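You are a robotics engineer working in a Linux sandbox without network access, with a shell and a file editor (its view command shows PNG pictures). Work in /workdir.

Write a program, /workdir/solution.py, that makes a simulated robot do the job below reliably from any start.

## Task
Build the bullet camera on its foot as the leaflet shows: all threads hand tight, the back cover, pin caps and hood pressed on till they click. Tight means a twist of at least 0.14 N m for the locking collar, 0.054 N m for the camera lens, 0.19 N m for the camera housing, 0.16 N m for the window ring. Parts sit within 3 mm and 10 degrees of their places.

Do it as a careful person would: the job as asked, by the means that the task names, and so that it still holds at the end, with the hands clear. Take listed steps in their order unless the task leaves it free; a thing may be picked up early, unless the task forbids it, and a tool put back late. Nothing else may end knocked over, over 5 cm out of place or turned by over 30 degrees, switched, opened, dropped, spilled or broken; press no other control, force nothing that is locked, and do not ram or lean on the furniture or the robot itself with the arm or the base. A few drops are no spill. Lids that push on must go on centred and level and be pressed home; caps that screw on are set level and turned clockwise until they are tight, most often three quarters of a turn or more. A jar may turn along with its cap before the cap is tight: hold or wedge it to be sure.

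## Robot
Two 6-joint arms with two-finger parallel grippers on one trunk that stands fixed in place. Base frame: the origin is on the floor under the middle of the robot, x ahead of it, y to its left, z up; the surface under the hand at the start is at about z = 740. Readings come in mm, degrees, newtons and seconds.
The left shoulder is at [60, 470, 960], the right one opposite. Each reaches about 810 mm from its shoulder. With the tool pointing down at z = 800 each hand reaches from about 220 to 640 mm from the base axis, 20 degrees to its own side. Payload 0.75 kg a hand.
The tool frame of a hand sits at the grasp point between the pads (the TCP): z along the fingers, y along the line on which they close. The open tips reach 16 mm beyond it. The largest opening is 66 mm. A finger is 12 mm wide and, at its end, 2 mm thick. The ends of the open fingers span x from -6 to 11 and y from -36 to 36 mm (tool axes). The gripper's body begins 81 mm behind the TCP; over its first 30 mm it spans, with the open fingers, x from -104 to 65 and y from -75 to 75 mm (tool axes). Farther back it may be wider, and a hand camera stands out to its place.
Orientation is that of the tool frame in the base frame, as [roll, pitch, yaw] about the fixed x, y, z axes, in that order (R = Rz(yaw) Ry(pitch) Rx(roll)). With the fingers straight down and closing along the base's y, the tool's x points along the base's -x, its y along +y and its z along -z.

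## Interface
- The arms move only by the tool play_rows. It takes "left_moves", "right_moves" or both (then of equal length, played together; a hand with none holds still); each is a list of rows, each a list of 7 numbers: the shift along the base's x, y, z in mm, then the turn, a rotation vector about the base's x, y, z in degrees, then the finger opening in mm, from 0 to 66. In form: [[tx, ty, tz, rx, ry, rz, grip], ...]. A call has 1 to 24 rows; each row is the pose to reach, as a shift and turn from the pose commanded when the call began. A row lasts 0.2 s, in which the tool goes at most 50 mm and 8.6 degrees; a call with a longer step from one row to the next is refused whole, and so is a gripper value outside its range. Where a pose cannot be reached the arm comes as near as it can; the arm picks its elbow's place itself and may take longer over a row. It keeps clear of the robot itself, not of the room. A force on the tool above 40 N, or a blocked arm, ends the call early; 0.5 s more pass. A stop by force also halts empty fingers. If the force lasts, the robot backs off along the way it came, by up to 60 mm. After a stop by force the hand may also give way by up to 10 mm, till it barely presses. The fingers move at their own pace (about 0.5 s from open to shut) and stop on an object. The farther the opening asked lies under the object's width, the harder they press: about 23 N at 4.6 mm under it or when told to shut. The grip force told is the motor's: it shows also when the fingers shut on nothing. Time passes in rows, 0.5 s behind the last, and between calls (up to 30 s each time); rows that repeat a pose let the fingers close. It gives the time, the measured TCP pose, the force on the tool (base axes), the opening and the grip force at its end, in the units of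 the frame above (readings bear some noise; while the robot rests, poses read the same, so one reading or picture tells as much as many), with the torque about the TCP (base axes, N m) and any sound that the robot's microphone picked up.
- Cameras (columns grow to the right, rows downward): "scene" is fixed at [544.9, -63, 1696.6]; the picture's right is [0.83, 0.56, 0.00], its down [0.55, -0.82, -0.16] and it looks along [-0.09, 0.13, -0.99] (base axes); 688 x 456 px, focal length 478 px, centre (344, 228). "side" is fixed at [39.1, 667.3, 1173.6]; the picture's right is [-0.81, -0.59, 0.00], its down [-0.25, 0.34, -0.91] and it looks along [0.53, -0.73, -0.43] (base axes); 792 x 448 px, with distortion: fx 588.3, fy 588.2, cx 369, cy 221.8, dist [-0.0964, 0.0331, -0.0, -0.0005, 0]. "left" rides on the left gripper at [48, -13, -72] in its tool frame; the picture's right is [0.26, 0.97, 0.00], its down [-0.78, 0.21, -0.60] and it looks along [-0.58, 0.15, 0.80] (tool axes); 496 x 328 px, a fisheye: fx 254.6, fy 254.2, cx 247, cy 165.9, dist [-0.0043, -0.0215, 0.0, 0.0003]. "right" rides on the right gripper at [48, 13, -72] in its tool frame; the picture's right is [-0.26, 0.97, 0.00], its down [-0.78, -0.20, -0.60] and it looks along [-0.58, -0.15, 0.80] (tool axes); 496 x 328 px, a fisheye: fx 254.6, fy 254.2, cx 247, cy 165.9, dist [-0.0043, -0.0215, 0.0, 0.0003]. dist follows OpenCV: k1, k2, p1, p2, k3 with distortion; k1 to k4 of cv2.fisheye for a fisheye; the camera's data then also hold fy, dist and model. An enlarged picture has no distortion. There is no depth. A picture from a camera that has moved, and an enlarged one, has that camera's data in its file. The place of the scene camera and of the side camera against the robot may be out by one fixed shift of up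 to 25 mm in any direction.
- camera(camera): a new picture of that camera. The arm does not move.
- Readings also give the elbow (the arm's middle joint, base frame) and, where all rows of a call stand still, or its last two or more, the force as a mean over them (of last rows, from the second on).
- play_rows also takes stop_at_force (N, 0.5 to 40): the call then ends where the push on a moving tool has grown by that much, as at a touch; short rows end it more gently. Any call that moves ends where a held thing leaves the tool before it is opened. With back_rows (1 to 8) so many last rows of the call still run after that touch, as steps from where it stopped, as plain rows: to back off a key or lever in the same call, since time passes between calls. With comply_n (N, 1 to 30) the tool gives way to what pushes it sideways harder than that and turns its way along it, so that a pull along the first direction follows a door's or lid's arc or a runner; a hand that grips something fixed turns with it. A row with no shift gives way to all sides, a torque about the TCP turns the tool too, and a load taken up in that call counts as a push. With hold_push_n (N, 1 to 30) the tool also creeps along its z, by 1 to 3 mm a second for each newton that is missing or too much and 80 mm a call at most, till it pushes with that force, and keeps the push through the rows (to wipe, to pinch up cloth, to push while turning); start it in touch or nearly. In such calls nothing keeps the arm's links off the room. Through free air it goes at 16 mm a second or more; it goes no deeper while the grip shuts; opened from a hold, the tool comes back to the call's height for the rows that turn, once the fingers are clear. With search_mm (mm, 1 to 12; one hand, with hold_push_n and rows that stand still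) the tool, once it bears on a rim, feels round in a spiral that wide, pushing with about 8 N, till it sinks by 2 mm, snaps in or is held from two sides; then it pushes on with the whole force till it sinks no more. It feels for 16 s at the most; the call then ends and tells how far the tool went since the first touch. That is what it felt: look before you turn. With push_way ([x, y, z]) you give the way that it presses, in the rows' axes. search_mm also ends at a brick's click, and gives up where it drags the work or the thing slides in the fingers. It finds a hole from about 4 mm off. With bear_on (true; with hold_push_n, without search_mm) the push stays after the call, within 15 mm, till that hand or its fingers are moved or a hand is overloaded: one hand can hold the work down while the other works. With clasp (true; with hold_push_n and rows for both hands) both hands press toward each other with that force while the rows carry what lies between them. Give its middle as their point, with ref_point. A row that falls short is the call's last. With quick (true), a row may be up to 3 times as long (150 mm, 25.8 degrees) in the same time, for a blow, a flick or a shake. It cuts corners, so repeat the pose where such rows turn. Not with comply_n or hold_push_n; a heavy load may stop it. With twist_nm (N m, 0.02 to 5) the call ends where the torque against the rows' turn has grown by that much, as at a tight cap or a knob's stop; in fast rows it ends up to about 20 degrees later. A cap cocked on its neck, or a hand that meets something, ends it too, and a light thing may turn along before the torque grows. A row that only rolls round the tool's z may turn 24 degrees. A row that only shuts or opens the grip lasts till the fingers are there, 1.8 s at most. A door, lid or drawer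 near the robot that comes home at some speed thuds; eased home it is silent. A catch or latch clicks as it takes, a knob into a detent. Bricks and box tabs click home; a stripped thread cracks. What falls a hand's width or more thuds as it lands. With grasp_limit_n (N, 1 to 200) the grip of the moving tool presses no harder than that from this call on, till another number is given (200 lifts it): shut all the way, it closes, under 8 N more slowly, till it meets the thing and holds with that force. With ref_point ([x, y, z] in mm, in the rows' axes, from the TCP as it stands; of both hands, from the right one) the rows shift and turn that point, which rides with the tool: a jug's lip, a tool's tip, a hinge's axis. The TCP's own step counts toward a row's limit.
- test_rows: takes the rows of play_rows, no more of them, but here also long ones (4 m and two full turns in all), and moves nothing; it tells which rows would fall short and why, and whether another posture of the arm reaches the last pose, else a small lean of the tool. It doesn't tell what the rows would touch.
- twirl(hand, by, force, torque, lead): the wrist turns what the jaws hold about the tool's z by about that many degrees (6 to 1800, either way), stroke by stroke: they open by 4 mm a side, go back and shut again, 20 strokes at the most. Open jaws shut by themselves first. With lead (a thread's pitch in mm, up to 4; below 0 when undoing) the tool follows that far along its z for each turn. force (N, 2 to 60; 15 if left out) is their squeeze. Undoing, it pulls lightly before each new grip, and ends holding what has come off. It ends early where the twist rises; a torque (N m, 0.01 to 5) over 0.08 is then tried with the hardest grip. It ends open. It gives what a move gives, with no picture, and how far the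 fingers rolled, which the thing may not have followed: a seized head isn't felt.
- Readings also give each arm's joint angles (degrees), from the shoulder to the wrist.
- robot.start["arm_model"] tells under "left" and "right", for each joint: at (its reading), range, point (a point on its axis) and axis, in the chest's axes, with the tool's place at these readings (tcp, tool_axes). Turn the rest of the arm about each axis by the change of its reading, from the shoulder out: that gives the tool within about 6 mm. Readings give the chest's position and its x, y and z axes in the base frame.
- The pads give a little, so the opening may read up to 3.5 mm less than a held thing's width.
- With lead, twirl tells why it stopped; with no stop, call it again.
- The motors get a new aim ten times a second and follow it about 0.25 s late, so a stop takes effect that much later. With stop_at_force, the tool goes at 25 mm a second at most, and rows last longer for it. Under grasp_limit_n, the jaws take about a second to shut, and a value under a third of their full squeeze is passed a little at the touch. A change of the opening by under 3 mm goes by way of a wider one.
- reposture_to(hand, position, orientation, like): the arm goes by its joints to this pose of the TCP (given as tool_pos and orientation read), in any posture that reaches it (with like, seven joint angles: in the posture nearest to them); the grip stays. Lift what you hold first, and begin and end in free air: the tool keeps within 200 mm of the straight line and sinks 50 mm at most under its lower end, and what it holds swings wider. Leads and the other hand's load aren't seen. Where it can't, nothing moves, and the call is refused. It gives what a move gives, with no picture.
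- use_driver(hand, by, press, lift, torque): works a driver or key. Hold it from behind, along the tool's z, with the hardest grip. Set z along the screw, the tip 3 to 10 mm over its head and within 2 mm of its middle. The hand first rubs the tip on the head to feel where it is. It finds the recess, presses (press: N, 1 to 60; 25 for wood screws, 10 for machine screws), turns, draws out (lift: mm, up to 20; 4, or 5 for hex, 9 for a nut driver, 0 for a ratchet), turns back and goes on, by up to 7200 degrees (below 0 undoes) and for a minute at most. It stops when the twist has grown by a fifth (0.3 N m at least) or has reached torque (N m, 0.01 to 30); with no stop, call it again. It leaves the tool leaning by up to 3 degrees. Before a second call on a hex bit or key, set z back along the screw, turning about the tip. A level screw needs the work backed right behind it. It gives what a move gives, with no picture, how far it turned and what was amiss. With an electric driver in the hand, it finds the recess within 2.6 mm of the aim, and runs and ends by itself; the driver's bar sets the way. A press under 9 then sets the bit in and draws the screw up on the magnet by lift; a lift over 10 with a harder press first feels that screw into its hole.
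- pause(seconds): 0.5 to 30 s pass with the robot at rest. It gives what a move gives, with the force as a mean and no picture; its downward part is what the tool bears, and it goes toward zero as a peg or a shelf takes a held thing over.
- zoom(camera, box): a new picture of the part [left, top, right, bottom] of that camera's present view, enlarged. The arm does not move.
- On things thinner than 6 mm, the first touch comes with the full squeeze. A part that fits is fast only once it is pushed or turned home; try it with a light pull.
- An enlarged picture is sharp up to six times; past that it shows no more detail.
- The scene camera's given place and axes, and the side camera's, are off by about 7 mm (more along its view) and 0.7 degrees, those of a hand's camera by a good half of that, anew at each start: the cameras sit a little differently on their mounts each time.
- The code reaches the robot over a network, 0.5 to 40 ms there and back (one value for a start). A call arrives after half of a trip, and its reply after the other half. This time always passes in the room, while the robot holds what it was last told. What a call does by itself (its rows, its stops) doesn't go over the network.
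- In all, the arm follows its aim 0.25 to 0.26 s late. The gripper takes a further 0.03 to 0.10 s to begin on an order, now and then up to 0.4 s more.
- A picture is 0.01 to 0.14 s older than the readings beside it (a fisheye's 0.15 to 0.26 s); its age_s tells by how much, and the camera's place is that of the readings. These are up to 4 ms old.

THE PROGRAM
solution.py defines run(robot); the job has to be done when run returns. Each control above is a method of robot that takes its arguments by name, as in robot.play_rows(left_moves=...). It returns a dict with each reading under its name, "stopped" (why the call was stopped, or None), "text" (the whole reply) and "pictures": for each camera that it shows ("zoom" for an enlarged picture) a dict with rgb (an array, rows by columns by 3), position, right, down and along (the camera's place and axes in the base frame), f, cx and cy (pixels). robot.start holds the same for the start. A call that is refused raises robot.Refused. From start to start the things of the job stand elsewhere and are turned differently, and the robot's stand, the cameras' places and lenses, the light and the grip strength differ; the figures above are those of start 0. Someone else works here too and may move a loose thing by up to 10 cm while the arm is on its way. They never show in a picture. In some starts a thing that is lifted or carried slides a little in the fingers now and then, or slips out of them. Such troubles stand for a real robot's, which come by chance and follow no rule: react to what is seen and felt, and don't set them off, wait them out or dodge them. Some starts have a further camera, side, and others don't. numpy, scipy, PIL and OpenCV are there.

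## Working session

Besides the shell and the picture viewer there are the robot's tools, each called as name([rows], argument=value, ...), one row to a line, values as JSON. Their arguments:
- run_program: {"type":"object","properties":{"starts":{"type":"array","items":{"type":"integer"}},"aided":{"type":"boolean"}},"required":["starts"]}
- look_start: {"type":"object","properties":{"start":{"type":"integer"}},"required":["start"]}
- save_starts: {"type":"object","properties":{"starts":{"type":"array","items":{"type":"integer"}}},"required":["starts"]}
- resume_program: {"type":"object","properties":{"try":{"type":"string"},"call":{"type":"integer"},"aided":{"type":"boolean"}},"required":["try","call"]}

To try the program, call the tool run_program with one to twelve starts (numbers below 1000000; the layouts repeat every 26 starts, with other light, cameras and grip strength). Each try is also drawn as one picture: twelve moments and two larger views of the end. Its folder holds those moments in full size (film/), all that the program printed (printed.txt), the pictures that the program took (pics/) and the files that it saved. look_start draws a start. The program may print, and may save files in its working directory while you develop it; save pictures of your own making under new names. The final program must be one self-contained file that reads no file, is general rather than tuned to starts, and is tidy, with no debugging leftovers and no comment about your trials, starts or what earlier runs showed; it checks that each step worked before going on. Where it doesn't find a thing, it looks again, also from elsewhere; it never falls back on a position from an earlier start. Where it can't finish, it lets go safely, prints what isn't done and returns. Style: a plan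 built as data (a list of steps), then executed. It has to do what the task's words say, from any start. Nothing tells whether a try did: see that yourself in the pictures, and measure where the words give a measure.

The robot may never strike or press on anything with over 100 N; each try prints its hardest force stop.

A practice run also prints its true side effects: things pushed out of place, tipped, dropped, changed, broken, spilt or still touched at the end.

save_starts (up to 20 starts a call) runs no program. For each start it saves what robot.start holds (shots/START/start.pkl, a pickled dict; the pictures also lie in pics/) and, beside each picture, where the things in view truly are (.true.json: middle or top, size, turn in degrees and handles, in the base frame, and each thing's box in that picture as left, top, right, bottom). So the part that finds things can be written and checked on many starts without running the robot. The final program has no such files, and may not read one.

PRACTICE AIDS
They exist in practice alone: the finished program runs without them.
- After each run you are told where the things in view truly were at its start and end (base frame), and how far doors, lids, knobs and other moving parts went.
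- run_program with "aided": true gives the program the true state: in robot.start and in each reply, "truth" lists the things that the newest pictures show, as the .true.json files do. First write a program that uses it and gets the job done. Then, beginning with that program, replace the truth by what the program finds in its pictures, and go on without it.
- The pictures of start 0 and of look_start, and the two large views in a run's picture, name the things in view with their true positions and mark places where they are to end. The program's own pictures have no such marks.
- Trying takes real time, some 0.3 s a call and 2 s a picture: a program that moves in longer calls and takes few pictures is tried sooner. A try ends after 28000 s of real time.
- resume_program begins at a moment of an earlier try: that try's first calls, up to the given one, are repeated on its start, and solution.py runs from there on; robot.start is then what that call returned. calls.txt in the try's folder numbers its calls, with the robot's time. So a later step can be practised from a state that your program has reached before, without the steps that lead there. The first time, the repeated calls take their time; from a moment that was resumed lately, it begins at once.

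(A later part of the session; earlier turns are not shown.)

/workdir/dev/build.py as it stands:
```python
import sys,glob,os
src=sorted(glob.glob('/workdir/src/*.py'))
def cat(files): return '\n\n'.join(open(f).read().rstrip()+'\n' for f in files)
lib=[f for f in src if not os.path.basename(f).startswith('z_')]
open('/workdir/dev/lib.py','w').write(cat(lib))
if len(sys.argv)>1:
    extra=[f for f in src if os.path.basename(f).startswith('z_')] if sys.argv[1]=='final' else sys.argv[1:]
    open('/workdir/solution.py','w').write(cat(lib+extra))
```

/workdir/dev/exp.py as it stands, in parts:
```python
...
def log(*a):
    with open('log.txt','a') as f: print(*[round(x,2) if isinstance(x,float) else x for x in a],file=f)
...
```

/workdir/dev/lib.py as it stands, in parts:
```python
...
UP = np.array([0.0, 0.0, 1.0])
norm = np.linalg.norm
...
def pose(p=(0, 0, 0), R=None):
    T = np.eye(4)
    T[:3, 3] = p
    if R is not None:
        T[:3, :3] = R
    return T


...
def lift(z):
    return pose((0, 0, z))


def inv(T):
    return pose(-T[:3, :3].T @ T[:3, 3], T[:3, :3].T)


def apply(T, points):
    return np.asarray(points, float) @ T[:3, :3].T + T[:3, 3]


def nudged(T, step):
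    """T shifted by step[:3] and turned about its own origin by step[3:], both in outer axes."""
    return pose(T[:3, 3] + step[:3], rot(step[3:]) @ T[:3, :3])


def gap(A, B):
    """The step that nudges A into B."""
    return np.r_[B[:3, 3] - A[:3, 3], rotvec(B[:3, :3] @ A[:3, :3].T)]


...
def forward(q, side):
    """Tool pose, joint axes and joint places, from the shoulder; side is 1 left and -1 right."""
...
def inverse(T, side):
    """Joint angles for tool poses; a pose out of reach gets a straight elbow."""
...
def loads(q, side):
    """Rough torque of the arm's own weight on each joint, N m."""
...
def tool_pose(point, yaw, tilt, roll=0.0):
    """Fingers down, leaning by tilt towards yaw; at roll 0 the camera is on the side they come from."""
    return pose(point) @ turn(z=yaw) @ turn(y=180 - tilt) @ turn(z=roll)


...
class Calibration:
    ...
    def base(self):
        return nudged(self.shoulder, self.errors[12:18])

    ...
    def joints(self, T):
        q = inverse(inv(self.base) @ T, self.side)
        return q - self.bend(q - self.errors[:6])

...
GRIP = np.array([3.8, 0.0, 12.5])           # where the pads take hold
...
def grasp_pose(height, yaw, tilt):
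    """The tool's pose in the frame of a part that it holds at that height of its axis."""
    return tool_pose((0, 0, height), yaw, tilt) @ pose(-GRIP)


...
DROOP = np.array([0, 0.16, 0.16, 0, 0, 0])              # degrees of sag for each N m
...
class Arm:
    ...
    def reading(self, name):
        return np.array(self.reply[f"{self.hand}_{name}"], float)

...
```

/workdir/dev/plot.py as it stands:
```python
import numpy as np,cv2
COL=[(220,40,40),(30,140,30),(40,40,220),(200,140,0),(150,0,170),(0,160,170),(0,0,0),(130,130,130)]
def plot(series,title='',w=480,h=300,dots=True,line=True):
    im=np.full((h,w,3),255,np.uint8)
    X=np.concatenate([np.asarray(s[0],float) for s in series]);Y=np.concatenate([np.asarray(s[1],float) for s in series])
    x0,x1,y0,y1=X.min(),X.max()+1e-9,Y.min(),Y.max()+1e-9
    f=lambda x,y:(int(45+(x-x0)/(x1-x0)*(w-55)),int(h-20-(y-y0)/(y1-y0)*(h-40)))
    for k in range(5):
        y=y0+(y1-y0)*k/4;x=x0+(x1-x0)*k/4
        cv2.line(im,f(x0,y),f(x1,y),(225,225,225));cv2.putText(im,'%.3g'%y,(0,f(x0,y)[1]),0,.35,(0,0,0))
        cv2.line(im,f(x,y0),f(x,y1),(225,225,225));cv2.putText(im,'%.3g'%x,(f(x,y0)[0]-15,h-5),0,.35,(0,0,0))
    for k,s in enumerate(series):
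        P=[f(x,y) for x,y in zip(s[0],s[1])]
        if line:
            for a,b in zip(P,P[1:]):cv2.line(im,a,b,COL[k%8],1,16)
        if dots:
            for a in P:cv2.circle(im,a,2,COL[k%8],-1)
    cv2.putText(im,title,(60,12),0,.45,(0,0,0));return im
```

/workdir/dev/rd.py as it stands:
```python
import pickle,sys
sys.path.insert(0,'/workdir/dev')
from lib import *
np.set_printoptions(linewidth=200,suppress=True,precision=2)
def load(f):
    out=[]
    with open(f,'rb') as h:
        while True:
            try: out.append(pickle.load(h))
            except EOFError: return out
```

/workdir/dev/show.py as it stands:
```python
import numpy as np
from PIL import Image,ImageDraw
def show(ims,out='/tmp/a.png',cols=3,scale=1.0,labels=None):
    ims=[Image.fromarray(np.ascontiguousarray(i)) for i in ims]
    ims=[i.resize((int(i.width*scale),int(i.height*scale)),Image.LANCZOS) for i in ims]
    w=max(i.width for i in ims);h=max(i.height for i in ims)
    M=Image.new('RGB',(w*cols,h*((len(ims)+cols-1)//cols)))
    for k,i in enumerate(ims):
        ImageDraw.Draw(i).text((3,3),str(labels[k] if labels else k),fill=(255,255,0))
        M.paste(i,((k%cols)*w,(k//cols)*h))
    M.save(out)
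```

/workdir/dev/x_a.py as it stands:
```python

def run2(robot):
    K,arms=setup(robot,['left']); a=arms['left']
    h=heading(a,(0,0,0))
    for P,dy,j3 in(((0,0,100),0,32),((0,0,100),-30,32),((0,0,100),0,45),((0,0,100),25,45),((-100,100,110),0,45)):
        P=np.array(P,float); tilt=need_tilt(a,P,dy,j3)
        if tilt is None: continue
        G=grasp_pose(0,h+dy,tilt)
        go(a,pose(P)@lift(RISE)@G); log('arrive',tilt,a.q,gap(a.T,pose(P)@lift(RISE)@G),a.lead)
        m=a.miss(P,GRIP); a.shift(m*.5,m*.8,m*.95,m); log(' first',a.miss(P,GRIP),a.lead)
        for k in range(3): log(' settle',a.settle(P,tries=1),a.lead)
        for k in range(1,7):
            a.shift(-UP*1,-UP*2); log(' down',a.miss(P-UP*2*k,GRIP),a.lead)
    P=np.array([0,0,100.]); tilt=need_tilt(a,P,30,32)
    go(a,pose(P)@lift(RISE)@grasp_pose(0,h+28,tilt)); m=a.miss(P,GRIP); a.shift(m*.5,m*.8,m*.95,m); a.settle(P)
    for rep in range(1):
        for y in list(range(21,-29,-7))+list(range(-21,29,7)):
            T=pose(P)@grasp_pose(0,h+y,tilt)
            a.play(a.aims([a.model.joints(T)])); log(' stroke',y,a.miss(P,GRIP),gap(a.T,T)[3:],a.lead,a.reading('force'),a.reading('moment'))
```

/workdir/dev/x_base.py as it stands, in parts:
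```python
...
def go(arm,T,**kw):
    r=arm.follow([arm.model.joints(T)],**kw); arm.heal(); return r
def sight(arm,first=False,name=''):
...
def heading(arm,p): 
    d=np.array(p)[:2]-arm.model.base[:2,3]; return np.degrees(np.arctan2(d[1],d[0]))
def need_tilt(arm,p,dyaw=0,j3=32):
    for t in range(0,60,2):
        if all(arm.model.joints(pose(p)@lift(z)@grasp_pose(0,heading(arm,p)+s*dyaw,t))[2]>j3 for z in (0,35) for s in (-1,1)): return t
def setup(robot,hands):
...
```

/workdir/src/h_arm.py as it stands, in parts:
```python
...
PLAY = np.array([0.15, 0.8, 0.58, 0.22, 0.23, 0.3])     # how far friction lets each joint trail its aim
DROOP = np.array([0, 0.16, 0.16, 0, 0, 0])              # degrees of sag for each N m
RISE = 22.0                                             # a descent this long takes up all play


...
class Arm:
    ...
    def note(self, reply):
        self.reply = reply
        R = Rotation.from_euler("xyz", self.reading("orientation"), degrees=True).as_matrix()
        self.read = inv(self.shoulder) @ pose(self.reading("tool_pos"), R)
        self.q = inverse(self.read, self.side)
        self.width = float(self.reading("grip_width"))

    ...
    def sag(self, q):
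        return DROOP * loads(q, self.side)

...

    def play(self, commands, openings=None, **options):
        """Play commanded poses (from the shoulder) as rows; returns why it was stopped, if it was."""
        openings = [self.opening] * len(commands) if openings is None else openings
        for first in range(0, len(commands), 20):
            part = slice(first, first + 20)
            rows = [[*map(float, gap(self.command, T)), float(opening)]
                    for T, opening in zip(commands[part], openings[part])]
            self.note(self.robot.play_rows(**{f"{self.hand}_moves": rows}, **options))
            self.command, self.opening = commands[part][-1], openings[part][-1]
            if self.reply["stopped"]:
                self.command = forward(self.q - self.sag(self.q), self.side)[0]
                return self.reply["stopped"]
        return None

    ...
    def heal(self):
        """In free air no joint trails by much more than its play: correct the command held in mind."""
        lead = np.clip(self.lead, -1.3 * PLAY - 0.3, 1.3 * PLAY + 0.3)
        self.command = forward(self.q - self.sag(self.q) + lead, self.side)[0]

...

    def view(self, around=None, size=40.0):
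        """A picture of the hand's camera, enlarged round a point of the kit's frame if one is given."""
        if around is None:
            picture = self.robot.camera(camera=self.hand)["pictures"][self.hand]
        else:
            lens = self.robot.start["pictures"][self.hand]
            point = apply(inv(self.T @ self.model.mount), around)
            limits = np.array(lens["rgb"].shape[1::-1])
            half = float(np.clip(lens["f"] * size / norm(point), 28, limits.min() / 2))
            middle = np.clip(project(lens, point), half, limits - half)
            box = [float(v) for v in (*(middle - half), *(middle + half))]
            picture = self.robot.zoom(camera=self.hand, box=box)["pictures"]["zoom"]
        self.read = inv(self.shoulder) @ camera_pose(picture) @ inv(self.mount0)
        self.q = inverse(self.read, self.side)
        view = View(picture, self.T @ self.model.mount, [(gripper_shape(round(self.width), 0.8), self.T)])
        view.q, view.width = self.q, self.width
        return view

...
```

```bash
cd /workdir && python - <<'E'
s=open('src/h_arm.py').read()
i=s.index('    def play(self'); j=s.index('    def view(self')
s=s[:i]+'''    def assume(self, lead):
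        """Take these for the joints' leads, and the command that goes with them for the present one."""
        self.command = forward(self.q - self.sag(self.q) + lead, self.side)[0]

    def play(self, commands, openings=None, **options):
        """Play commanded poses (from the shoulder) as rows; returns why it was stopped, if it was."""
        openings = [self.opening] * len(commands) if openings is None else openings
        for first in range(0, len(commands), 20):
            part = slice(first, first + 20)
            rows = [[*map(float, gap(self.command, T)), float(opening)]
                    for T, opening in zip(commands[part], openings[part])]
            self.note(self.robot.play_rows(**{f"{self.hand}_moves": rows}, **options))
            self.command, self.opening = commands[part][-1], openings[part][-1]
            if self.reply["stopped"]:
                self.assume(np.zeros(6))
                return self.reply["stopped"]
        return None

    def shift(self, step, rows=1, **options):
        """Shift the command, in the kit's axes, without turning it."""
        step = self.model.base[:3, :3].T @ step
        rows = max(rows, int(np.ceil(norm(step) / 8)))
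        return self.play([pose(step * (i + 1) / rows) @ self.command for i in range(rows)], **options)

    def grip(self, opening, **options):
        return self.play([self.command], [opening], **options)

    def aims(self, path, lead):
        """Commands that take the joints along a path, each pulled through its play; and the last leads."""
        aims = []
        for before, q in zip([self.q, *path], path):
            lead = np.clip(lead + 6 * (q - before), -PLAY, PLAY)
            aims.append(q - self.sag(q) + lead)
        return list(forward(np.array(aims), self.side)[0]), lead

    def follow(self, path, pace=1.0):
        """Go through free air along a path of joint readings, gathering speed and losing it gently."""
        path = np.array([self.q, *path])
        dense = np.vstack([np.linspace(a, b, 12, endpoint=False) for a, b in zip(path, path[1:])] + [path[-1:]])
        poses = forward(dense, self.side)[0]
        steps = np.array([gap(A, B) for A, B in zip(poses, poses[1:])])
        lengths = np.maximum(norm(steps[:, :3], axis=1) / 34, norm(steps[:, 3:], axis=1) / 6.5)
        way = np.r_[0, np.cumsum(lengths + 1e-9)]
        count = int(np.ceil(way[-1] / pace)) + 2
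        speed = np.minimum(np.minimum(np.arange(1, count + 1), np.arange(count, 0, -1)), 3)
        marks = np.cumsum(speed) / speed.sum() * way[-1]
        rows = np.stack([np.interp(marks, way, joint) for joint in dense.T], 1)
        commands, lead = self.aims(list(rows), np.clip(self.lead, -PLAY, PLAY))
        stopped = self.play(commands)
        if not stopped:
            self.assume(np.where(np.abs(lead) < PLAY, np.clip(self.lead, -PLAY, PLAY), lead))
        return stopped

    def miss(self, goal, point=GRIP):
        return goal - apply(self.T, point)

    def nudge(self, goal, point=GRIP, upright=0.3, free=True):
        """One small shift, chosen so that with the joints' play a point of the tool comes nearest the goal."""
        T, axes, places = forward(self.q, self.side)
        R = self.model.base[:3, :3]
        moves = np.radians(np.cross(axes, apply(T, point) - places)) @ R.T
        per_mm = np.linalg.inv(np.c_[moves, axes])[:3]
        leads = np.clip(self.lead + CHANCE[:24] * (0.2 * PLAY + 0.03), -PLAY, PLAY)
        best = miss = self.miss(goal, point)
        for spread in (5, 2, 0.7, 0.25):
            shifts = best + spread * CHANCE[:, :3] * (1, 1, 2)
            pulled = leads + (shifts @ per_mm)[:, None]
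            errors = (pulled - np.clip(pulled, -PLAY, PLAY)) @ moves - miss
            costs = np.square(errors * (1, 1, upright)).sum(2).mean(1) + 0.002 * np.square(shifts - miss).sum(1)
            best = shifts[costs.argmin()]
        before = self.q
        self.shift(best, 2)
        if free:
            moved = np.clip((self.q - before) / (0.25 + 0.3 * PLAY), -1, 1)
            lead = np.clip(self.lead, -PLAY, PLAY)
            self.assume(lead + moved ** 2 * (np.sign(moved) * PLAY - lead))
        return self.miss(goal, point)

'''+s[j:]
s=s.replace('''RISE = 22.0                                             # a descent this long takes up all play
''','''CHANCE = np.vstack([np.zeros(6), np.random.default_rng(0).normal(size=(400, 6))])
''')
open('src/h_arm.py','w').write(s)
s=open('dev/x_base.py').read()
s=s.replace("r=arm.follow([arm.model.joints(T)],**kw); arm.heal(); return r","return arm.follow([arm.model.joints(T)],**kw)")
open('dev/x_base.py','w').write(s)
open('dev/x_a.py','w').write('''
def run2(robot):
    K,arms=setup(robot,['left']); a=arms['left']
    h=heading(a,(0,0,0)); rng=np.random.default_rng(int(K[1])+500)
    for P,dy,j3 in(((0,0,100),0,32),((0,0,100),-30,32),((0,0,100),0,45),((0,0,100),25,40),((-100,100,110),0,45),((-200,200,110),40,45)):
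        P=np.array(P,float); tilt=need_tilt(a,P,dy,j3)
        if tilt is None: continue
        G=grasp_pose(0,h+dy,tilt)
        a.follow([a.model.joints(pose(P)@lift(z)@G) for z in (30,20,10,0)]); log('arrive',tilt,a.q,a.miss(P),a.lead)
        for rep in range(2):
            log(' servo',*[a.nudge(P).round(1) for k in range(5)])
            if rep==0: P=P+np.r_[rng.normal(size=2)*1.5,0]
        log(' down',*[a.nudge(P-UP*2*k).round(1) for k in range(1,7)])
        log(' up',*[a.nudge(P+UP*(3*k-12)).round(1) for k in range(1,4)])
''')
E
python dev/build.py dev/exp.py dev/x_base.py dev/x_a.py && python -c "import solution"
```

```text
(no output)
```

run_program(starts=[2,6], aided=true)

```text
start 2: the program ran to its end; ended at 142 s after 139 calls; force stops 0; side effects: none; picture: runs/015_start2/film.png
truly, at the start (base frame, mm): sealing ring middle [575.0, 251.0, 760.0], turned -90.0 degrees; power board middle [485.0, 255.0, 763.0], turned -90.0 degrees; sensor board middle [395.0, 255.0, 763.0], turned -90.0 degrees; infrared board middle [395.0, 175.0, 762.0], turned -90.0 degrees; short spacer middle [354.0, 287.0, 755.0], turned 67.0 degrees; short spacer middle [610.0, -89.0, 755.0], turned -68.0 degrees; short spacer middle [491.0, -38.0, 755.0], turned -168.0 degrees; short spacer middle [353.0, 65.0, 755.0], turned -36.0 degrees; locking collar middle [538.0, -119.0, 756.0], turned -149.0 degrees; back cover middle [613.0, 113.0, 788.0], turned -88.0 degrees; camera lens middle [463.0, -140.0, 763.0], turned 60.0 degrees; pin cap middle [340.0, -168.0, 756.0], turned -104.0 degrees; pin cap middle [455.0, 31.0, 756.0], turned 123.0 degrees; camera housing middle [325.0, -219.0, 777.0], turned 92.0 degrees; window ring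 middle [322.0, -39.0, 758.0], turned 133.0 degrees; sun hood middle [562.0, -191.0, 773.0], turned -105.0 degrees
truly, at the end (base frame, mm): sealing ring middle [575.0, 251.0, 760.0], turned -90.0 degrees; power board middle [485.0, 255.0, 763.0], turned -90.0 degrees; sensor board middle [395.0, 255.0, 763.0], turned -90.0 degrees; infrared board middle [395.0, 175.0, 762.0], turned -90.0 degrees; short spacer middle [354.0, 287.0, 755.0], turned 67.0 degrees; short spacer middle [610.0, -89.0, 755.0], turned -68.0 degrees; short spacer middle [491.0, -38.0, 755.0], turned -168.0 degrees; short spacer middle [353.0, 65.0, 755.0], turned -36.0 degrees; locking collar middle [538.0, -119.0, 756.0], turned -149.0 degrees; back cover middle [613.0, 113.0, 788.0], turned -88.0 degrees; camera lens middle [463.0, -140.0, 763.0], turned 60.0 degrees; pin cap middle [340.0, -168.0, 756.0], turned -104.0 degrees; pin cap middle [455.0, 31.0, 756.0], turned 123.0 degrees; camera housing middle [325.0, -219.0, 777.0], turned 92.0 degrees; window ring middle [322.0, -39.0, 758.0], turned 133.0 degrees; sun hood middle [562.0, -191.0, 773.0], turned -105.0 degrees

start 6: the program ran to its end; ended at 139 s after 139 calls; force stops 0; side effects: none; picture: runs/015_start6/film.png
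truly, at the start (base frame, mm): sealing ring middle [625.0, 201.0, 760.0], turned -90.0 degrees; power board middle [535.0, 205.0, 763.0], turned -90.0 degrees; sensor board middle [445.0, 205.0, 763.0], turned -90.0 degrees; infrared board middle [445.0, 125.0, 762.0], turned -90.0 degrees; short spacer middle [645.0, 262.0, 755.0], turned -156.0 degrees; short spacer middle [383.0, -284.0, 755.0], turned -85.0 degrees; short spacer middle [530.0, -337.0, 744.0], turned 148.0 degrees; short spacer middle [446.0, -164.0, 755.0], turned -80.0 degrees; locking collar middle [366.0, -187.0, 754.0], turned -105.0 degrees; back cover middle [364.0, 3.0, 778.0], turned 88.0 degrees; camera lens middle [659.0, -199.0, 763.0], turned 89.0 degrees; pin cap middle [520.0, -27.0, 756.0], turned -14.0 degrees; pin cap middle [468.0, 52.0, 756.0], turned -128.0 degrees; camera housing middle [444.0, -296.0, 777.0], turned 88.0 degrees; window ring middle [361.0, -92.0, 755.0], turned -173.0 degrees; sun hood middle [614.0, -288.0, 773.0], turned 91.0 degrees
truly, at the end (base frame, mm): sealing ring middle [625.0, 201.0, 760.0], turned -90.0 degrees; power board middle [535.0, 205.0, 763.0], turned -90.0 degrees; sensor board middle [445.0, 205.0, 763.0], turned -90.0 degrees; infrared board middle [445.0, 125.0, 762.0], turned -90.0 degrees; short spacer middle [645.0, 262.0, 755.0], turned -156.0 degrees; short spacer middle [383.0, -284.0, 755.0], turned -85.0 degrees; short spacer middle [530.0, -337.0, 744.0], turned 148.0 degrees; short spacer middle [446.0, -164.0, 755.0], turned -80.0 degrees; locking collar middle [366.0, -187.0, 754.0], turned -105.0 degrees; back cover middle [364.0, 3.0, 778.0], turned 88.0 degrees; camera lens middle [659.0, -199.0, 763.0],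 turned 89.0 degrees; pin cap middle [520.0, -27.0, 756.0], turned -14.0 degrees; pin cap middle [468.0, 52.0, 756.0], turned -128.0 degrees; camera housing middle [444.0, -296.0, 777.0], turned 88.0 degrees; window ring middle [361.0, -92.0, 755.0], turned -173.0 degrees; sun hood middle [614.0, -288.0, 773.0], turned 91.0 degrees
```

```bash
cd /workdir && tail -n +9 runs/015_start2/log.txt; tail -n +9 runs/015_start6/log.txt
```

```text
arrive 20 [42.63 56.08 38.94  3.28 65.18  0.91] [0.11 0.65 0.87] [ 0.15  0.8   0.58  0.22 -0.23  0.25]
 servo [ 1.6 -0.4  2.7] [-1.   2.1 -1.9] [ 1.1 -1.1  2.9] [-0.6  0.6 -2.3] [-0.7  0.4  0. ]
 servo [ 0.2 -0.4  1.6] [-0.2 -0.2  1.5] [ 0.2 -0.5  1.6] [-0.4 -0.1  1.3] [ 0.3 -0.5  0.9]
 down [-1.4  0.9 -1.7] [ 1.  -1.2  3.3] [ 0.8 -1.1  2.7] [-0.5  0.3  0.3] [-0.3  0.2 -1.3] [ 0.5 -0.4  1.1]
 up [-0.6  0.5 -3.7] [-0.2  0.2 -1. ] [-1.   0.9 -1.8]
arrive 24 [ 38.79  55.66  41.23  17.14  64.12 -37.49] [ 1.45 -0.46  3.8 ] [-0.15  0.8   0.58  0.22 -0.23 -0.3 ]
 servo [ 0.1  0.9 -0.3] [-0.  -0.4 -0.5] [-0.9 -0.2  0.7] [-0.5 -0.7 -1.1] [-1.1 -0.4 -1.2]
 servo [-0.7 -1.8  0. ] [ 1.  -0.7  1.4] [-0.1  0.1  1.1] [-0.   0.1  1.2] [ 0.4 -0.1  1.4]
 down [ 0.3  0.1 -0.6] [-0.1  0.7 -1.1] [ 0.5 -0.1  0.9] [0.3 0.2 0.2] [ 0.9 -0.5  2.6] [ 1.  -0.4  1.9]
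 up [-0.5  1.7 -1.2] [ 0.4  1.2 -1.3] [-0.7  0.2 -1. ]
arrive 24 [42.6  51.54 49.06  2.75 55.7   1.02] [-0.75 -1.45  2.73] [ 0.15  0.8   0.58 -0.15 -0.23  0.12]
 servo [-1.4 -0.9  0.6] [0.7 0.3 0.8] [0.8 0.3 0.8] [0.1 1.1 0.4] [ 0.6  0.4 -1.1]
 servo [0.2 0.8 0.5] [ 0.3 -0.1  1.1] [ 0.8 -1.1  1.3] [-0.6  0.3 -1. ] [-0.4  0.  -1.3]
 down [-0.  -0.6  1.2] [-0.  -0.7 -0.6] [-0.7  0.3 -0.7] [ 0.3 -0.7  1.9] [ 0.4 -1.   0.8] [-0.2 -0.2 -1.8]
 up [-0.2 -0.2  1.4] [-0.6  0.3 -0.4] [-0.4  0.1 -0.3]
arrive 26 [ 46.57  52.35  47.7  -11.54  57.82  34.87] [0.92 0.28 0.71] [ 0.15  0.8   0.58 -0.22 -0.23  0.3 ]
 servo [-0.4  0.5 -0.4] [-0.2  0.4  0. ] [0.4 0.1 0.2] [-0.  -0.5  2.3] [-0.8 -0.5 -2.2]
 servo [-1.4  0.4 -1.8] [1.3 0.3 2.7] [ 0.2  1.2 -2.3] [0.8 0.9 0.4] [ 1.3 -0.3  2.1]
 down [ 0.1  0.6 -0.5] [-1.4 -0.  -1.1] [ 0.2 -1.2  1.1] [-0.4 -1.1  1.6] [-0.7 -0.8 -0.3] [-0.9  0.8 -2.7]
 up [ 0.2 -0.5  1.1] [-0.2  0.3 -0.9] [-0.5  0.3 -1. ]
arrive 0 [42.52 36.6  71.43  3.16 72.13  0.26] [2.41 2.16 1.37] [-0.15  0.8   0.58  0.22 -0.23 -0.3 ]
 servo [ 1.2 -0.1  2.4] [-1.6  0.2 -1.3] [-0.7 -0.4  0.6] [ 0.1 -1.2  0.9] [-1.4  0.   0.7]
 servo [0.8 0.2 1. ] [0.9 0.3 1.8] [ 1.3 -0.3  3.3] [ 0.6  0.2 -1.4] [-0.1  0.5  0.7]
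 down [ 0.1 -0.6 -1.3] [-1.1  0.7  0.9] [-0.3 -0.2 -2.7] [ 0.2 -0.8  1.2] [-0.3 -0.3 -0.3] [-0.2 -0.5 -0.9]
 up [-0.1 -0.6  1.7] [-1.   0.2 -1.5] [-0.1 -0.3  1.1]
arrive 0 [ 41.3   12.23 112.09   2.46  55.93  39.14] [ 0.71 -1.03  2.01] [-0.15  0.8   0.58  0.19 -0.23  0.3 ]
 servo [-1.3  0.7 -0.7] [-0.  -0.7 -0.8] [-0.9  0.2 -0.7] [ 0.1 -0.8 -0.6] [ 0.1  0.4 -0.4]
 servo [-0.1 -0.1 -0.6] [ 0.2  0.2 -0.6] [ 0.3  0.2 -0.5] [ 0.   0.5 -0.5] [ 0.7 -0.1 -0.7]
 down [-0.3  0.8 -0.2] [ 0.2  0.1 -2.1] [ 1.5 -0.9  0.5] [ 0.2  0.2 -0.9] [0.3 0.1 0.5] [0.3 0.2 0.2]
 up [ 0.8 -0.4  3.2] [-1.6  1.7 -0.7] [-0.3  0.3 -2.2]
arrive 40 [44.4  59.79 39.23 -1.33 40.79  3.45] [ 1.37 -1.29  2.93] [ 0.15  0.8   0.58  0.22 -0.23 -0.3 ]
 servo [-0.5  0.7  0. ] [-0.7  1.  -2. ] [ 0.4  0.7 -2.8] [2.4 0.4 3.5] [1.6 0.7 4.4]
 servo [-0.8  0.7 -3.6] [-1.1  0.8 -2.6] [ 0.2 -0.8  3.4] [-0.4 -0.3 -1.4] [-1.1  0.2 -4.2]
 down [-0.9 -0.1  0.5] [-0.7 -0.8  1.3] [ 0.1 -1.6  3. ] [-0.4 -1.3  1. ] [-0.8 -0.  -0.9] [ 0.3 -0.5  2.6]
 up [-0.   0.1 -2.5] [-0.7  1.3 -1.9] [0.3 0.1 1.1]
arrive 48 [ 37.07  62.9   36.78  37.83  45.43 -53.34] [2.6  1.96 1.61] [-0.15  0.8   0.58  0.22 -0.23 -0.3 ]
 servo [0.9 0.9 0.6] [ 0.  -0.4 -0.7] [-0.7 -0.1 -1. ] [ 0.  -0.6 -1.9] [-1.  -0.7 -0.1]
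 servo [-0.8 -1.6  2.6] [-1.3 -0.8 -3.3] [ 0.4  1.  -0.9] [1.8 1.2 1.6] [2.  1.5 3.4]
 down [ 0.2 -1.4  4.4] [-1.1 -0.6 -2.3] [-2.9  0.2 -0.3] [-1.9 -0.1 -1.1] [ 1.4 -0.8  4.6] [ 1.3 -0.6  1.5]
 up [-0.3  1.2 -4.4] [-0.7  1.4 -1.2] [ 1.2  1.2 -1.4]
arrive 46 [44.39 55.43 49.51 -1.18 28.44  3.36] [-0.27  0.91 -4.17] [ 0.15  0.8   0.58  0.22 -0.23 -0.3 ]
 servo [-0.2  1.1  0. ] [0.8 0.5 0.6] [1.5 0.4 1.7] [1.8 0.7 2.8] [ 0.3 -0.5 -0.9]
 servo [-1.4 -1.2 -1.1] [-2.6 -1.  -0.3] [-1.4 -1.5  0.9] [0.4 0.5 1. ] [0.8 1.  0.9]
 down [ 1.3  0.9 -1. ] [2.3 0.3 2.5] [-0.1  0.  -0.4] [ 0.3 -1.   1.2] [-0.3 -0.5 -1.1] [-0.  -1.3  2.2]
 up [-1.5 -0.2 -1. ] [-1.4 -0.2  0.1] [-1.6 -0.5 -1.8]
arrive 50 [ 51.07  59.14  44.86 -41.5   37.22  58.94] [ 0.46  1.82 -1.43] [ 0.15  0.8   0.58 -0.22 -0.23  0.3 ]
 servo [ 1.4  2.1 -0.4] [0.8 0.8 0.1] [-0.2 -0.4  0.3] [-0.7 -0.6 -0.1] [-0.8 -0.7 -0.1]
 servo [-2.3 -3.5 -0.1] [ 1.3 -0.1  0.1] [ 0.9  2.2 -1.9] [ 1.3  2.5 -2.2] [ 0.  -0.1 -1.9]
 down [ 0.4 -1.6  3.5] [-0.6 -2.   2.8] [-2.1 -0.9 -4.2] [-0.7  0.7  0.5] [ 0.9 -0.6  2.8] [ 0.8 -0.1  1.7]
 up [1.  0.4 0.7] [ 0.6  2.5 -3.7] [ 0.7  3.2 -4.4]
arrive 6 [44.01 48.08 50.51 -0.72 74.73  1.89] [-0.21 -0.62  0.17] [-0.1   0.8   0.58  0.22 -0.23 -0.3 ]
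 servo [-0.4 -0.3  1.9] [ 0.2 -1.1  1.9] [ 0.3 -0.9 -0.3] [-0.6 -0.1 -0.4] [ 0.3 -0.6 -0.2]
 servo [-0.2  1.2 -0.3] [1.  0.2 0.6] [-0.8  0.7  0.4] [ 0.  -0.4  0.6] [-0.3 -0.1  0.6]
 down [-0.7  0.1 -1.1] [-0.2 -0.5  0.3] [-0.4 -0.4  0.4] [-0.8  0.4 -1. ] [ 0.  -0.3 -0. ] [ 0.1 -0.5  1. ]
 up [ 0.3 -0.6 -0.2] [-0.9  0.8 -2.4] [ 0.1 -0.1  0.4]
arrive 0 [43.58 23.93 93.87 -1.02 61.79 41.86] [0.46 0.28 3.09] [-0.15  0.8   0.58  0.06 -0.23  0.28]
 servo [ 0.1  0.6 -0.4] [ 0.  -0.6 -0.6] [-1.2  0.4 -0.4] [ 0.5 -1.  -0.4] [-1.1  0.4 -0.4]
 servo [ 0.6 -0.3 -0.3] [ 0.1  0.1 -0.3] [ 0.1  0.2 -0.3] [ 0.1  0.1 -0.2] [ 0.1  0.  -0.2]
 down [-0.3  0.1 -0.1] [ 0.3 -0.5 -2.1] [ 0.5 -0.4  0.7] [ 0.3 -0.2 -0.8] [ 0.1 -0.   0.4] [-0.3  0.3 -0.8]
 up [ 0.9 -1.   2.7] [-1.4  1.2 -1.3] [-0.   0.5  0.9]
```

```bash
cd /workdir && cat > /tmp/a.py <<'E'
import sys; sys.path.insert(0,"/workdir/dev")
from rd import *
from plot import plot
from show import show
def series(run):
    C=load(f'/workdir/runs/{run}/calls.pkl'); S=pose((60,470,960)); cmd=None; out=[]
    for n,name,kw,r in C:
        if 'left_tool_pos' not in r: continue
        T=inv(S)@pose(r['left_tool_pos'],Rotation.from_euler('xyz',r['left_orientation'],degrees=True).as_matrix()); q=inverse(T,1)
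        if name=='reposture_to' and kw['hand']=='left': cmd=inv(S)@tool_pose(kw['position'],0,0)
        if name=='play_rows': cmd=nudged(cmd,np.array(kw['left_moves'][-1][:6]))
        out.append((n,inverse(cmd,1),q,np.array(r['left_joint angles'])[[0,1,3,4,5,6]]))
    return [np.array(c) for c in zip(*out)]
if __name__=='__main__':
    ims=[]
    for run,a in(('015_start2',20),('015_start6',40),('015_start6',80)):
        n,A,Q,J=series(run); m=(n>=a)&(n<a+20)
        for j in range(6): ims.append(plot([(n[m],A[m,j]-A[m,j].mean()),(n[m],Q[m,j]-Q[m,j].mean()),(n[m],J[m,j]-Q[m,j].mean())],f'{run} J{j+1} red aim',w=400,h=230))
    show([ims[k*6+j] for j in range(6) for k in range(3)],cols=3)
E
cp /tmp/a.py dev/ser.py; python /tmp/a.py
```

```text
(no output)
```

View /tmp/a.png

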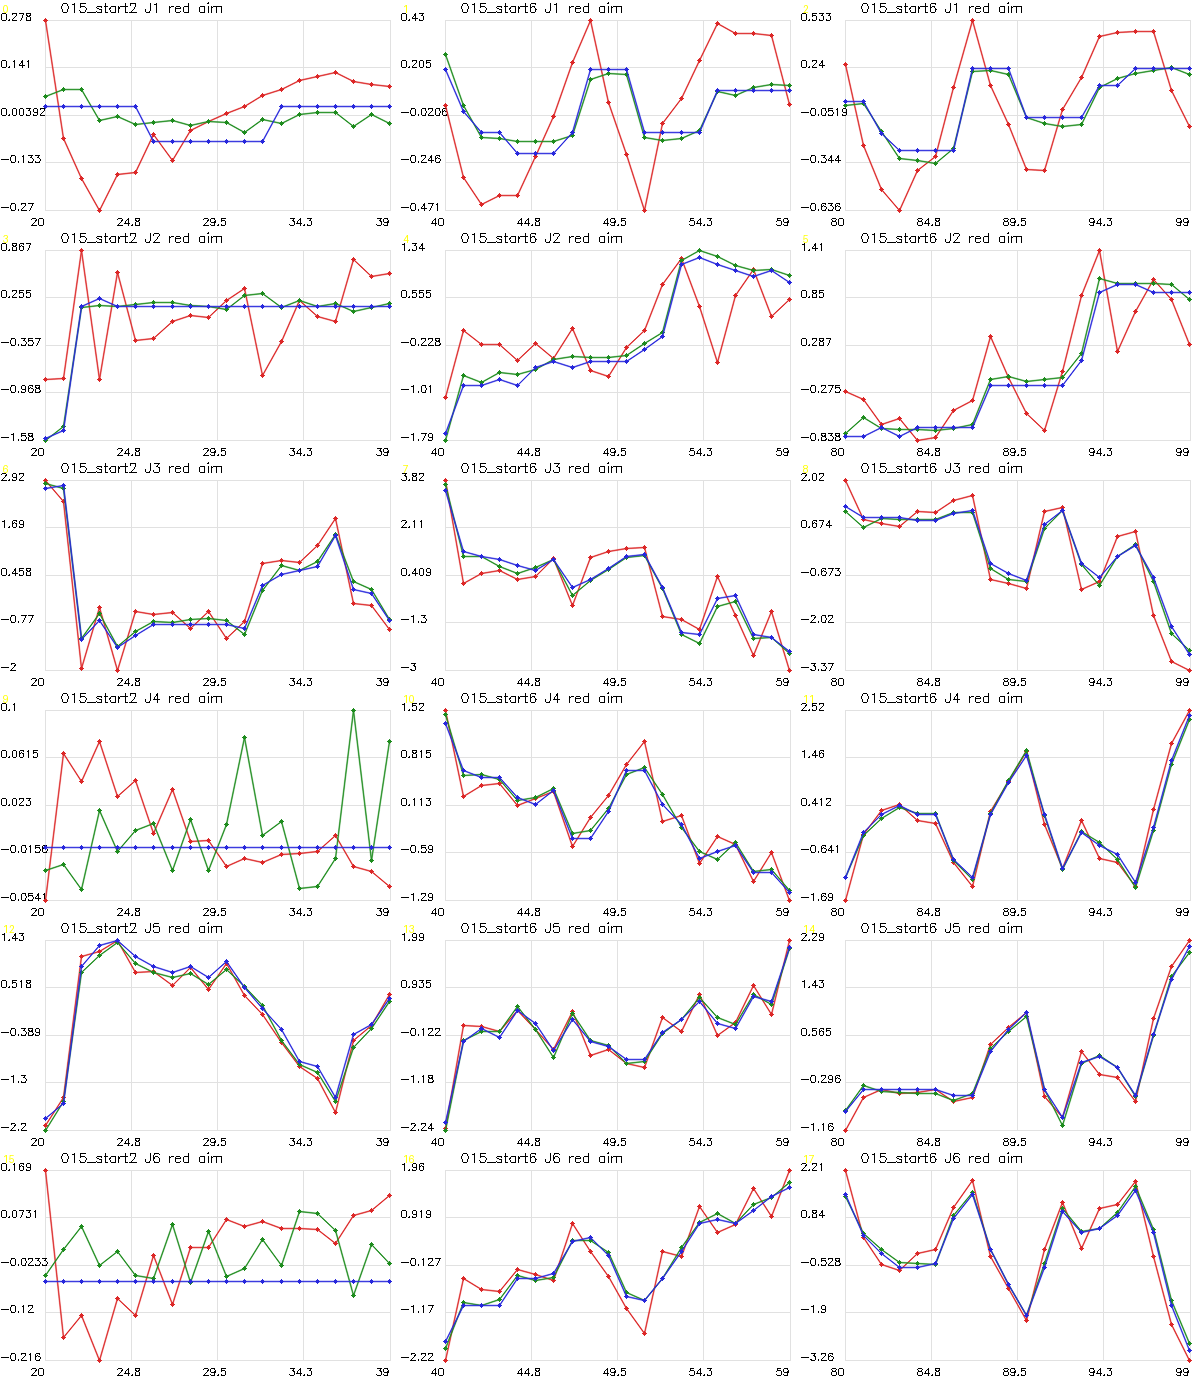

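```bash
cd /workdir && cat > dev/fitplay.py <<'E'
import sys; sys.path.insert(0,"/workdir/dev")
from rd import *
from scipy.optimize import least_squares
def data(run,hand='left'):
    side=1 if hand=='left' else -1
    C=load(f'/workdir/runs/{run}/calls.pkl'); S=pose((60,470*side,960)); cmd=None; out=[]
    for n,name,kw,r in C:
        if name=='reposture_to' and kw['hand']==hand: cmd=inv(S)@tool_pose(kw['position'],0,0); rows=[cmd]
        elif name=='play_rows' and hand+'_moves' in kw: rows=[nudged(cmd,np.array(m[:6])) for m in kw[hand+'_moves']]; cmd=rows[-1]
        else: continue
        A=inverse(np.array(rows),side); q=np.array(r[hand+'_joint angles'])[[0,1,3,4,5,6]]
        small=name=='play_rows' and not np.any(np.abs(np.array(kw[hand+'_moves'])[:,3:6])>1e-6)
        out.append((A,q,r['time'],small,loads(q,side),np.array(r[hand+'_tool_pos'])))
    return out
D=[data(r) for r in ('015_start2','015_start6','014_start2','013_start18')]
def sim(p,j,d):
    w,wl,c,cl,creep=p[:5]; q=d[0][1][j]; t=d[0][2]; R=[]
    for A,qm,tm,small,L,_ in d[1:]:
        W=w+wl*abs(L[j]); cen=c+cl*L[j]; q0=q
        for a in A[:,j]: q=np.clip(q,a+cen-W,a+cen+W)
        q+=(a+cen-q)*(1-np.exp(-creep*min(tm-t,1.0))); t=tm
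        R.append((qm[j]-q,small,abs(q-q0))); q=qm[j]
    return np.array(R)
if __name__=='__main__':
  for j in range(6):
    f=lambda p:np.concatenate([sim(p,j,d)[:,0] for d in D]+[p[1:2]*.3,p[3:4]*.3])
    x=least_squares(f,[PLAY[j],0,0,DROOP[j],.03],loss='soft_l1',f_scale=.1).x
    R=np.vstack([sim(x,j,d) for d in D]); s=R[:,1]>0; mv=R[:,2]>.1
    print(j+1,x.round(3),'L',np.mean([e[4][j] for d in D for e in d]).round(2),'small moving %.3f still %.3f  turns %.3f'%(R[s&mv,0].std(),R[s&~mv,0].std(),R[~s,0].std()),(s&mv).sum())
E
python dev/fitplay.py
```

```text
1 [ 0.27 -0.    0.01  0.    0.02] L 0.0 small moving 0.086 still 0.031  turns 0.094 78
2 [0.23 0.07 0.16 0.14 0.05] L 8.92 small moving 0.168 still 0.060  turns 0.178 82
3 [ 0.01  0.19 -1.31  0.53  0.33] L 3.69 small moving 0.306 still 0.131  turns 0.382 249
4 [0.33 0.04 0.04 0.73 0.29] L -0.0 small moving 0.183 still 0.072  turns 0.304 87
5 [0.49 0.72 0.13 0.12 1.3 ] L 0.19 small moving 0.222 still 0.170  turns 0.269 302
6 [ 0.61 -0.   -0.12  0.    0.31] L -0.0 small moving 0.230 still 0.084  turns 0.275 145
```

```bash
cd /workdir && cat > /tmp/a.py <<'E'
import sys; sys.path.insert(0,"/workdir/dev")
from fitplay import *
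from plot import plot
from show import show
SEG=[]
for d in D:
    cur=None
    for k in range(1,len(d)):
        if d[k][3]:
            if cur is None: cur=[d[k-1]]; SEG.append(cur)
            cur.append(d[k])
        else: cur=None
SEG=[s for s in SEG if len(s)>8]
offs=np.arange(-2.5,2.5,.02)
def seg(s,j,w,creep):
    R=[];Mv=[];X=[]
    for e0,(A,qm,tm,_,L,_) in zip(s,s[1:]):
        q=np.full(len(offs),e0[1][j])
        for a in A[:,j]: q=np.clip(q,a+offs-w,a+offs+w)
        q+=(a+offs-q)*creep; R.append(qm[j]-q); Mv.append(q-e0[1][j]); X.append(a+offs-e0[1][j])
    R=np.array(R); k=(R**2).sum(0).argmin(); return R[:,k],np.array(Mv)[:,k],offs[k],np.array(X)[:,k]
ims=[]
for j in range(6):
    best=min((sum((seg(s,j,w,c)[0]**2).sum() for s in SEG),w,c) for w in np.arange(.04,1.1,.04) for c in (0,.03,.06,.1,.2,.3,.5))
    o=[seg(s,j,*best[1:]) for s in SEG]; R=np.concatenate([x[0] for x in o]); M=np.concatenate([x[1] for x in o]); X=np.concatenate([x[3] for x in o]); mv=abs(M)>.08
    print(j+1,np.round(best,2),'moving %.3f still %.3f'%(R[mv].std(),R[~mv].std()),np.array([x[2] for x in o]))
    m=abs(X)<2.2; ims.append(plot([(X[m],(M+R)[m]),(X[m],M[m])],f'J{j+1} dq vs aim-q0',line=False))
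show(ims)
E
python /tmp/a.py
```

```text
1 [0.36 0.36 0.06] moving 0.040 still 0.031 [ 0.    0.    0.    0.04 -0.04 -0.08 -0.02  0.   -0.02 -0.04 -0.1  -0.02  0.08  0.08  0.1   0.14  0.12  0.02  0.08  0.08  0.1   0.06]
2 [2.   0.92 0.  ] moving 0.125 still 0.050 [1.5  1.58 1.78 1.56 1.5  1.08 1.12 1.34 1.68 1.64 1.6  1.36 1.56 1.36 1.28 1.46 1.3  1.52 1.52 1.48 1.5  1.48]
3 [7.7  0.72 0.2 ] moving 0.173 still 0.087 [0.42 0.16 0.08 0.62 0.28 0.42 1.18 1.14 0.36 0.62 0.32 0.32 1.12 0.84 1.06 0.76 0.92 1.   0.94 0.82 0.96 0.66]
4 [1.55 0.24 0.3 ] moving 0.104 still 0.050 [-0.02 -0.26  0.12  0.    0.02  0.12  0.   -0.02  0.    0.34  0.    0.02  0.02 -0.1   0.12 -0.14 -0.28  0.34 -0.14  0.1   0.04  0.14]
5 [3.34 0.32 0.5 ] moving 0.103 still 0.082 [ 0.3   0.46  0.64  0.16  0.22  0.02 -0.1  -0.22  0.54  0.12  0.24  0.14 -0.12  0.12  0.    0.28 -0.16  0.18  0.06  0.12 -0.08  0.14]
6 [2.69 0.36 0.1 ] moving 0.129 still 0.054 [-0.12  0.1  -0.04 -0.04  0.02 -0.16 -0.24 -0.4   0.14 -0.08 -0.22 -0.14 -0.16 -0.16 -0.3   0.24  0.02 -0.5  -0.14 -0.48  0.18 -0.16]
```

View /tmp/a.png

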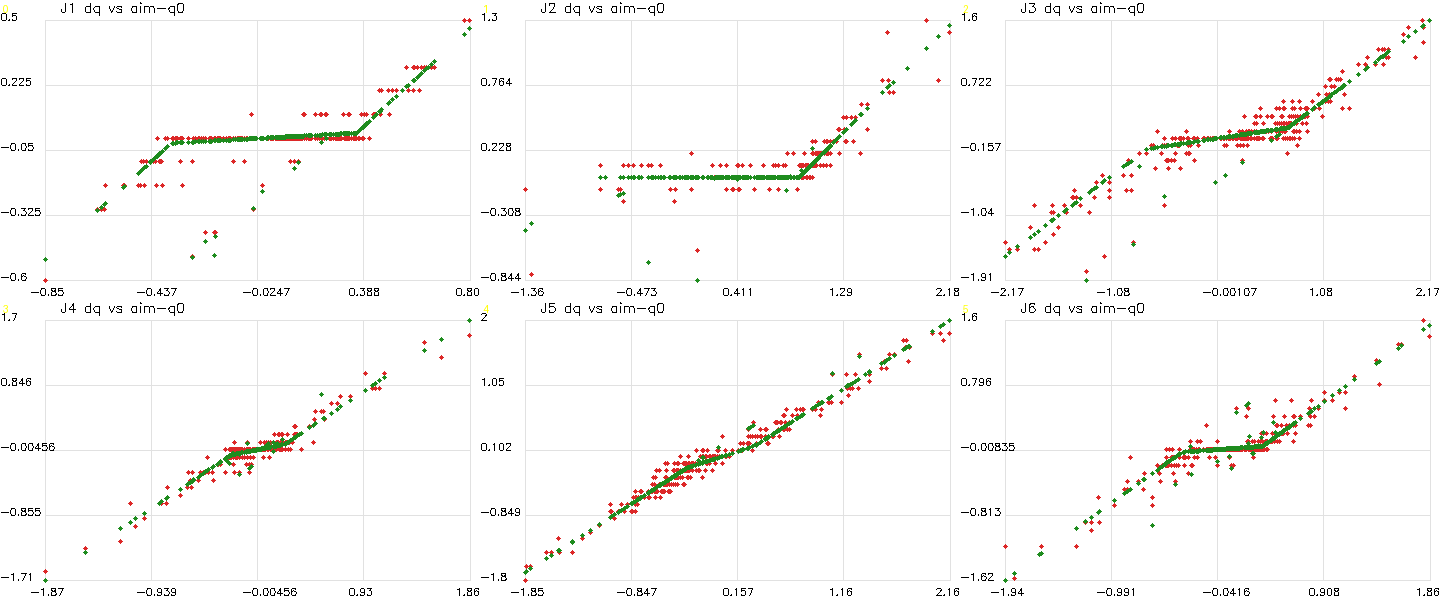

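```bash
cd /workdir && cat > /tmp/a.py <<'E'
import sys; sys.path.insert(0,"/workdir/dev")
from fitplay import *
SEG=[]
for d in D:
    cur=None
    for k in range(1,len(d)):
        if d[k][3]:
            if cur is None: cur=[d[k-1]]; SEG.append(cur)
            cur.append(d[k])
        else: cur=None
SEG=[s for s in SEG if len(s)>8]
offs=np.arange(-1,2.2,.03)
def seg(s,j,w,tau,creep,delay=.15):
    R=[];Mv=[]
    for e0,(A,qm,tm,_,L,_) in zip(s,s[1:]):
        q=np.full(len(offs),e0[1][j]); T=.2*len(A)+.5; t0=min(tm-e0[2],2)-T
        ts=np.arange(-max(t0,0),T,.05); aim=np.interp(ts-delay,.2*np.arange(len(A)+1),np.r_[e0[0][-1,j],A[:,j]])
        for a in aim:
            x=a+offs-q; c=np.clip(x,-w,w); q=q+(x-c)*(1-np.exp(-.05/tau))+c*creep*.05
        R.append(qm[j]-q); Mv.append(q-e0[1][j])
    R=np.array(R); k=(R**2).sum(0).argmin(); return R[:,k],np.array(Mv)[:,k],offs[k]
from scipy.optimize import minimize
RR=[];MM=[]
for j in range(6):
    f=lambda p:sum((seg(s,j,*np.abs(p))[0]**2).sum() for s in SEG)
    x=np.abs(minimize(f,[[.33,.9,.55,.18,.16,.32][j],.1,.1],method='Nelder-Mead',options=dict(maxfev=45)).x)
    o=[seg(s,j,*x) for s in SEG]; R=np.concatenate([x[0] for x in o]); M=np.concatenate([x[1] for x in o]); mv=abs(M)>.08
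    print(j+1,x.round(3),'moving %.3f still %.3f'%(R[mv].std(),R[~mv].std())); RR.append(R);MM.append(M)
print(np.corrcoef(RR).round(2))
Q=np.array([e[1] for s in SEG for e in s[1:]]); RR=np.array(RR).T
E_=np.array([gap(forward(q,1)[0],forward(q+r,1)[0]) for q,r in zip(Q,RR)]); print('tip resid',E_.std(0))
E
timeout 500 python /tmp/a.py
```

```text
1 [0.31 0.08 0.04] moving 0.045 still 0.027
2 [0.89 0.19 0.01] moving 0.116 still 0.047
3 [0.43 0.24 0.17] moving 0.167 still 0.090
4 [0.13 0.2  0.08] moving 0.108 still 0.044
5 [0.1  0.19 0.06] moving 0.096 still 0.076
6 [0.29 0.24 0.16] moving 0.124 still 0.042
[[ 1.    0.05 -0.05 -0.    0.08  0.04]
 [ 0.05  1.   -0.41 -0.18  0.29  0.23]
 [-0.05 -0.41  1.   -0.02 -0.62  0.  ]
 [-0.   -0.18 -0.02  1.    0.07 -0.72]
 [ 0.08  0.29 -0.62  0.07  1.   -0.05]
 [ 0.04  0.23  0.   -0.72 -0.05  1.  ]]
tip resid [0.4  0.39 0.94 0.09 0.09 0.06]
```

```bash
cd /workdir && cat > dev/x_a.py <<'E'
def run2(robot):
    K,arms=setup(robot,[]); a=arms['left']; h=heading(a,(0,0,0))
    out=np.array([np.cos(np.radians(h)),np.sin(np.radians(h)),0]); tan=np.cross(UP,out)
    mode=robot.start['pictures']['scene']['position'][0]>600
    for P,tilt in((((0,0,130),24),) if mode else (((-120,120,130),0),)):
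        for name,d,step,n in(('down',-UP,.25,40),('out',out,.15,40),('tan',tan,.25,40)):
            go(a,pose(P-d*25 if name!='out' else P-d*15)@grasp_pose(0,h,tilt)); a.shift(d*(25 if name!='out' else 12),6); a.shift(d*0,2)
            R=[]
            for k in range(n):
                a.shift(d*step); R.append(np.r_[a.reading('tool_pos')@np.array([out,tan,UP]).T,a.reading('joint angles')[[0,1,3,4,5,6]]])
            np.save(name+'.npy',R)
E
python dev/build.py dev/exp.py dev/x_base.py dev/x_a.py
```

```text
(no output)
```

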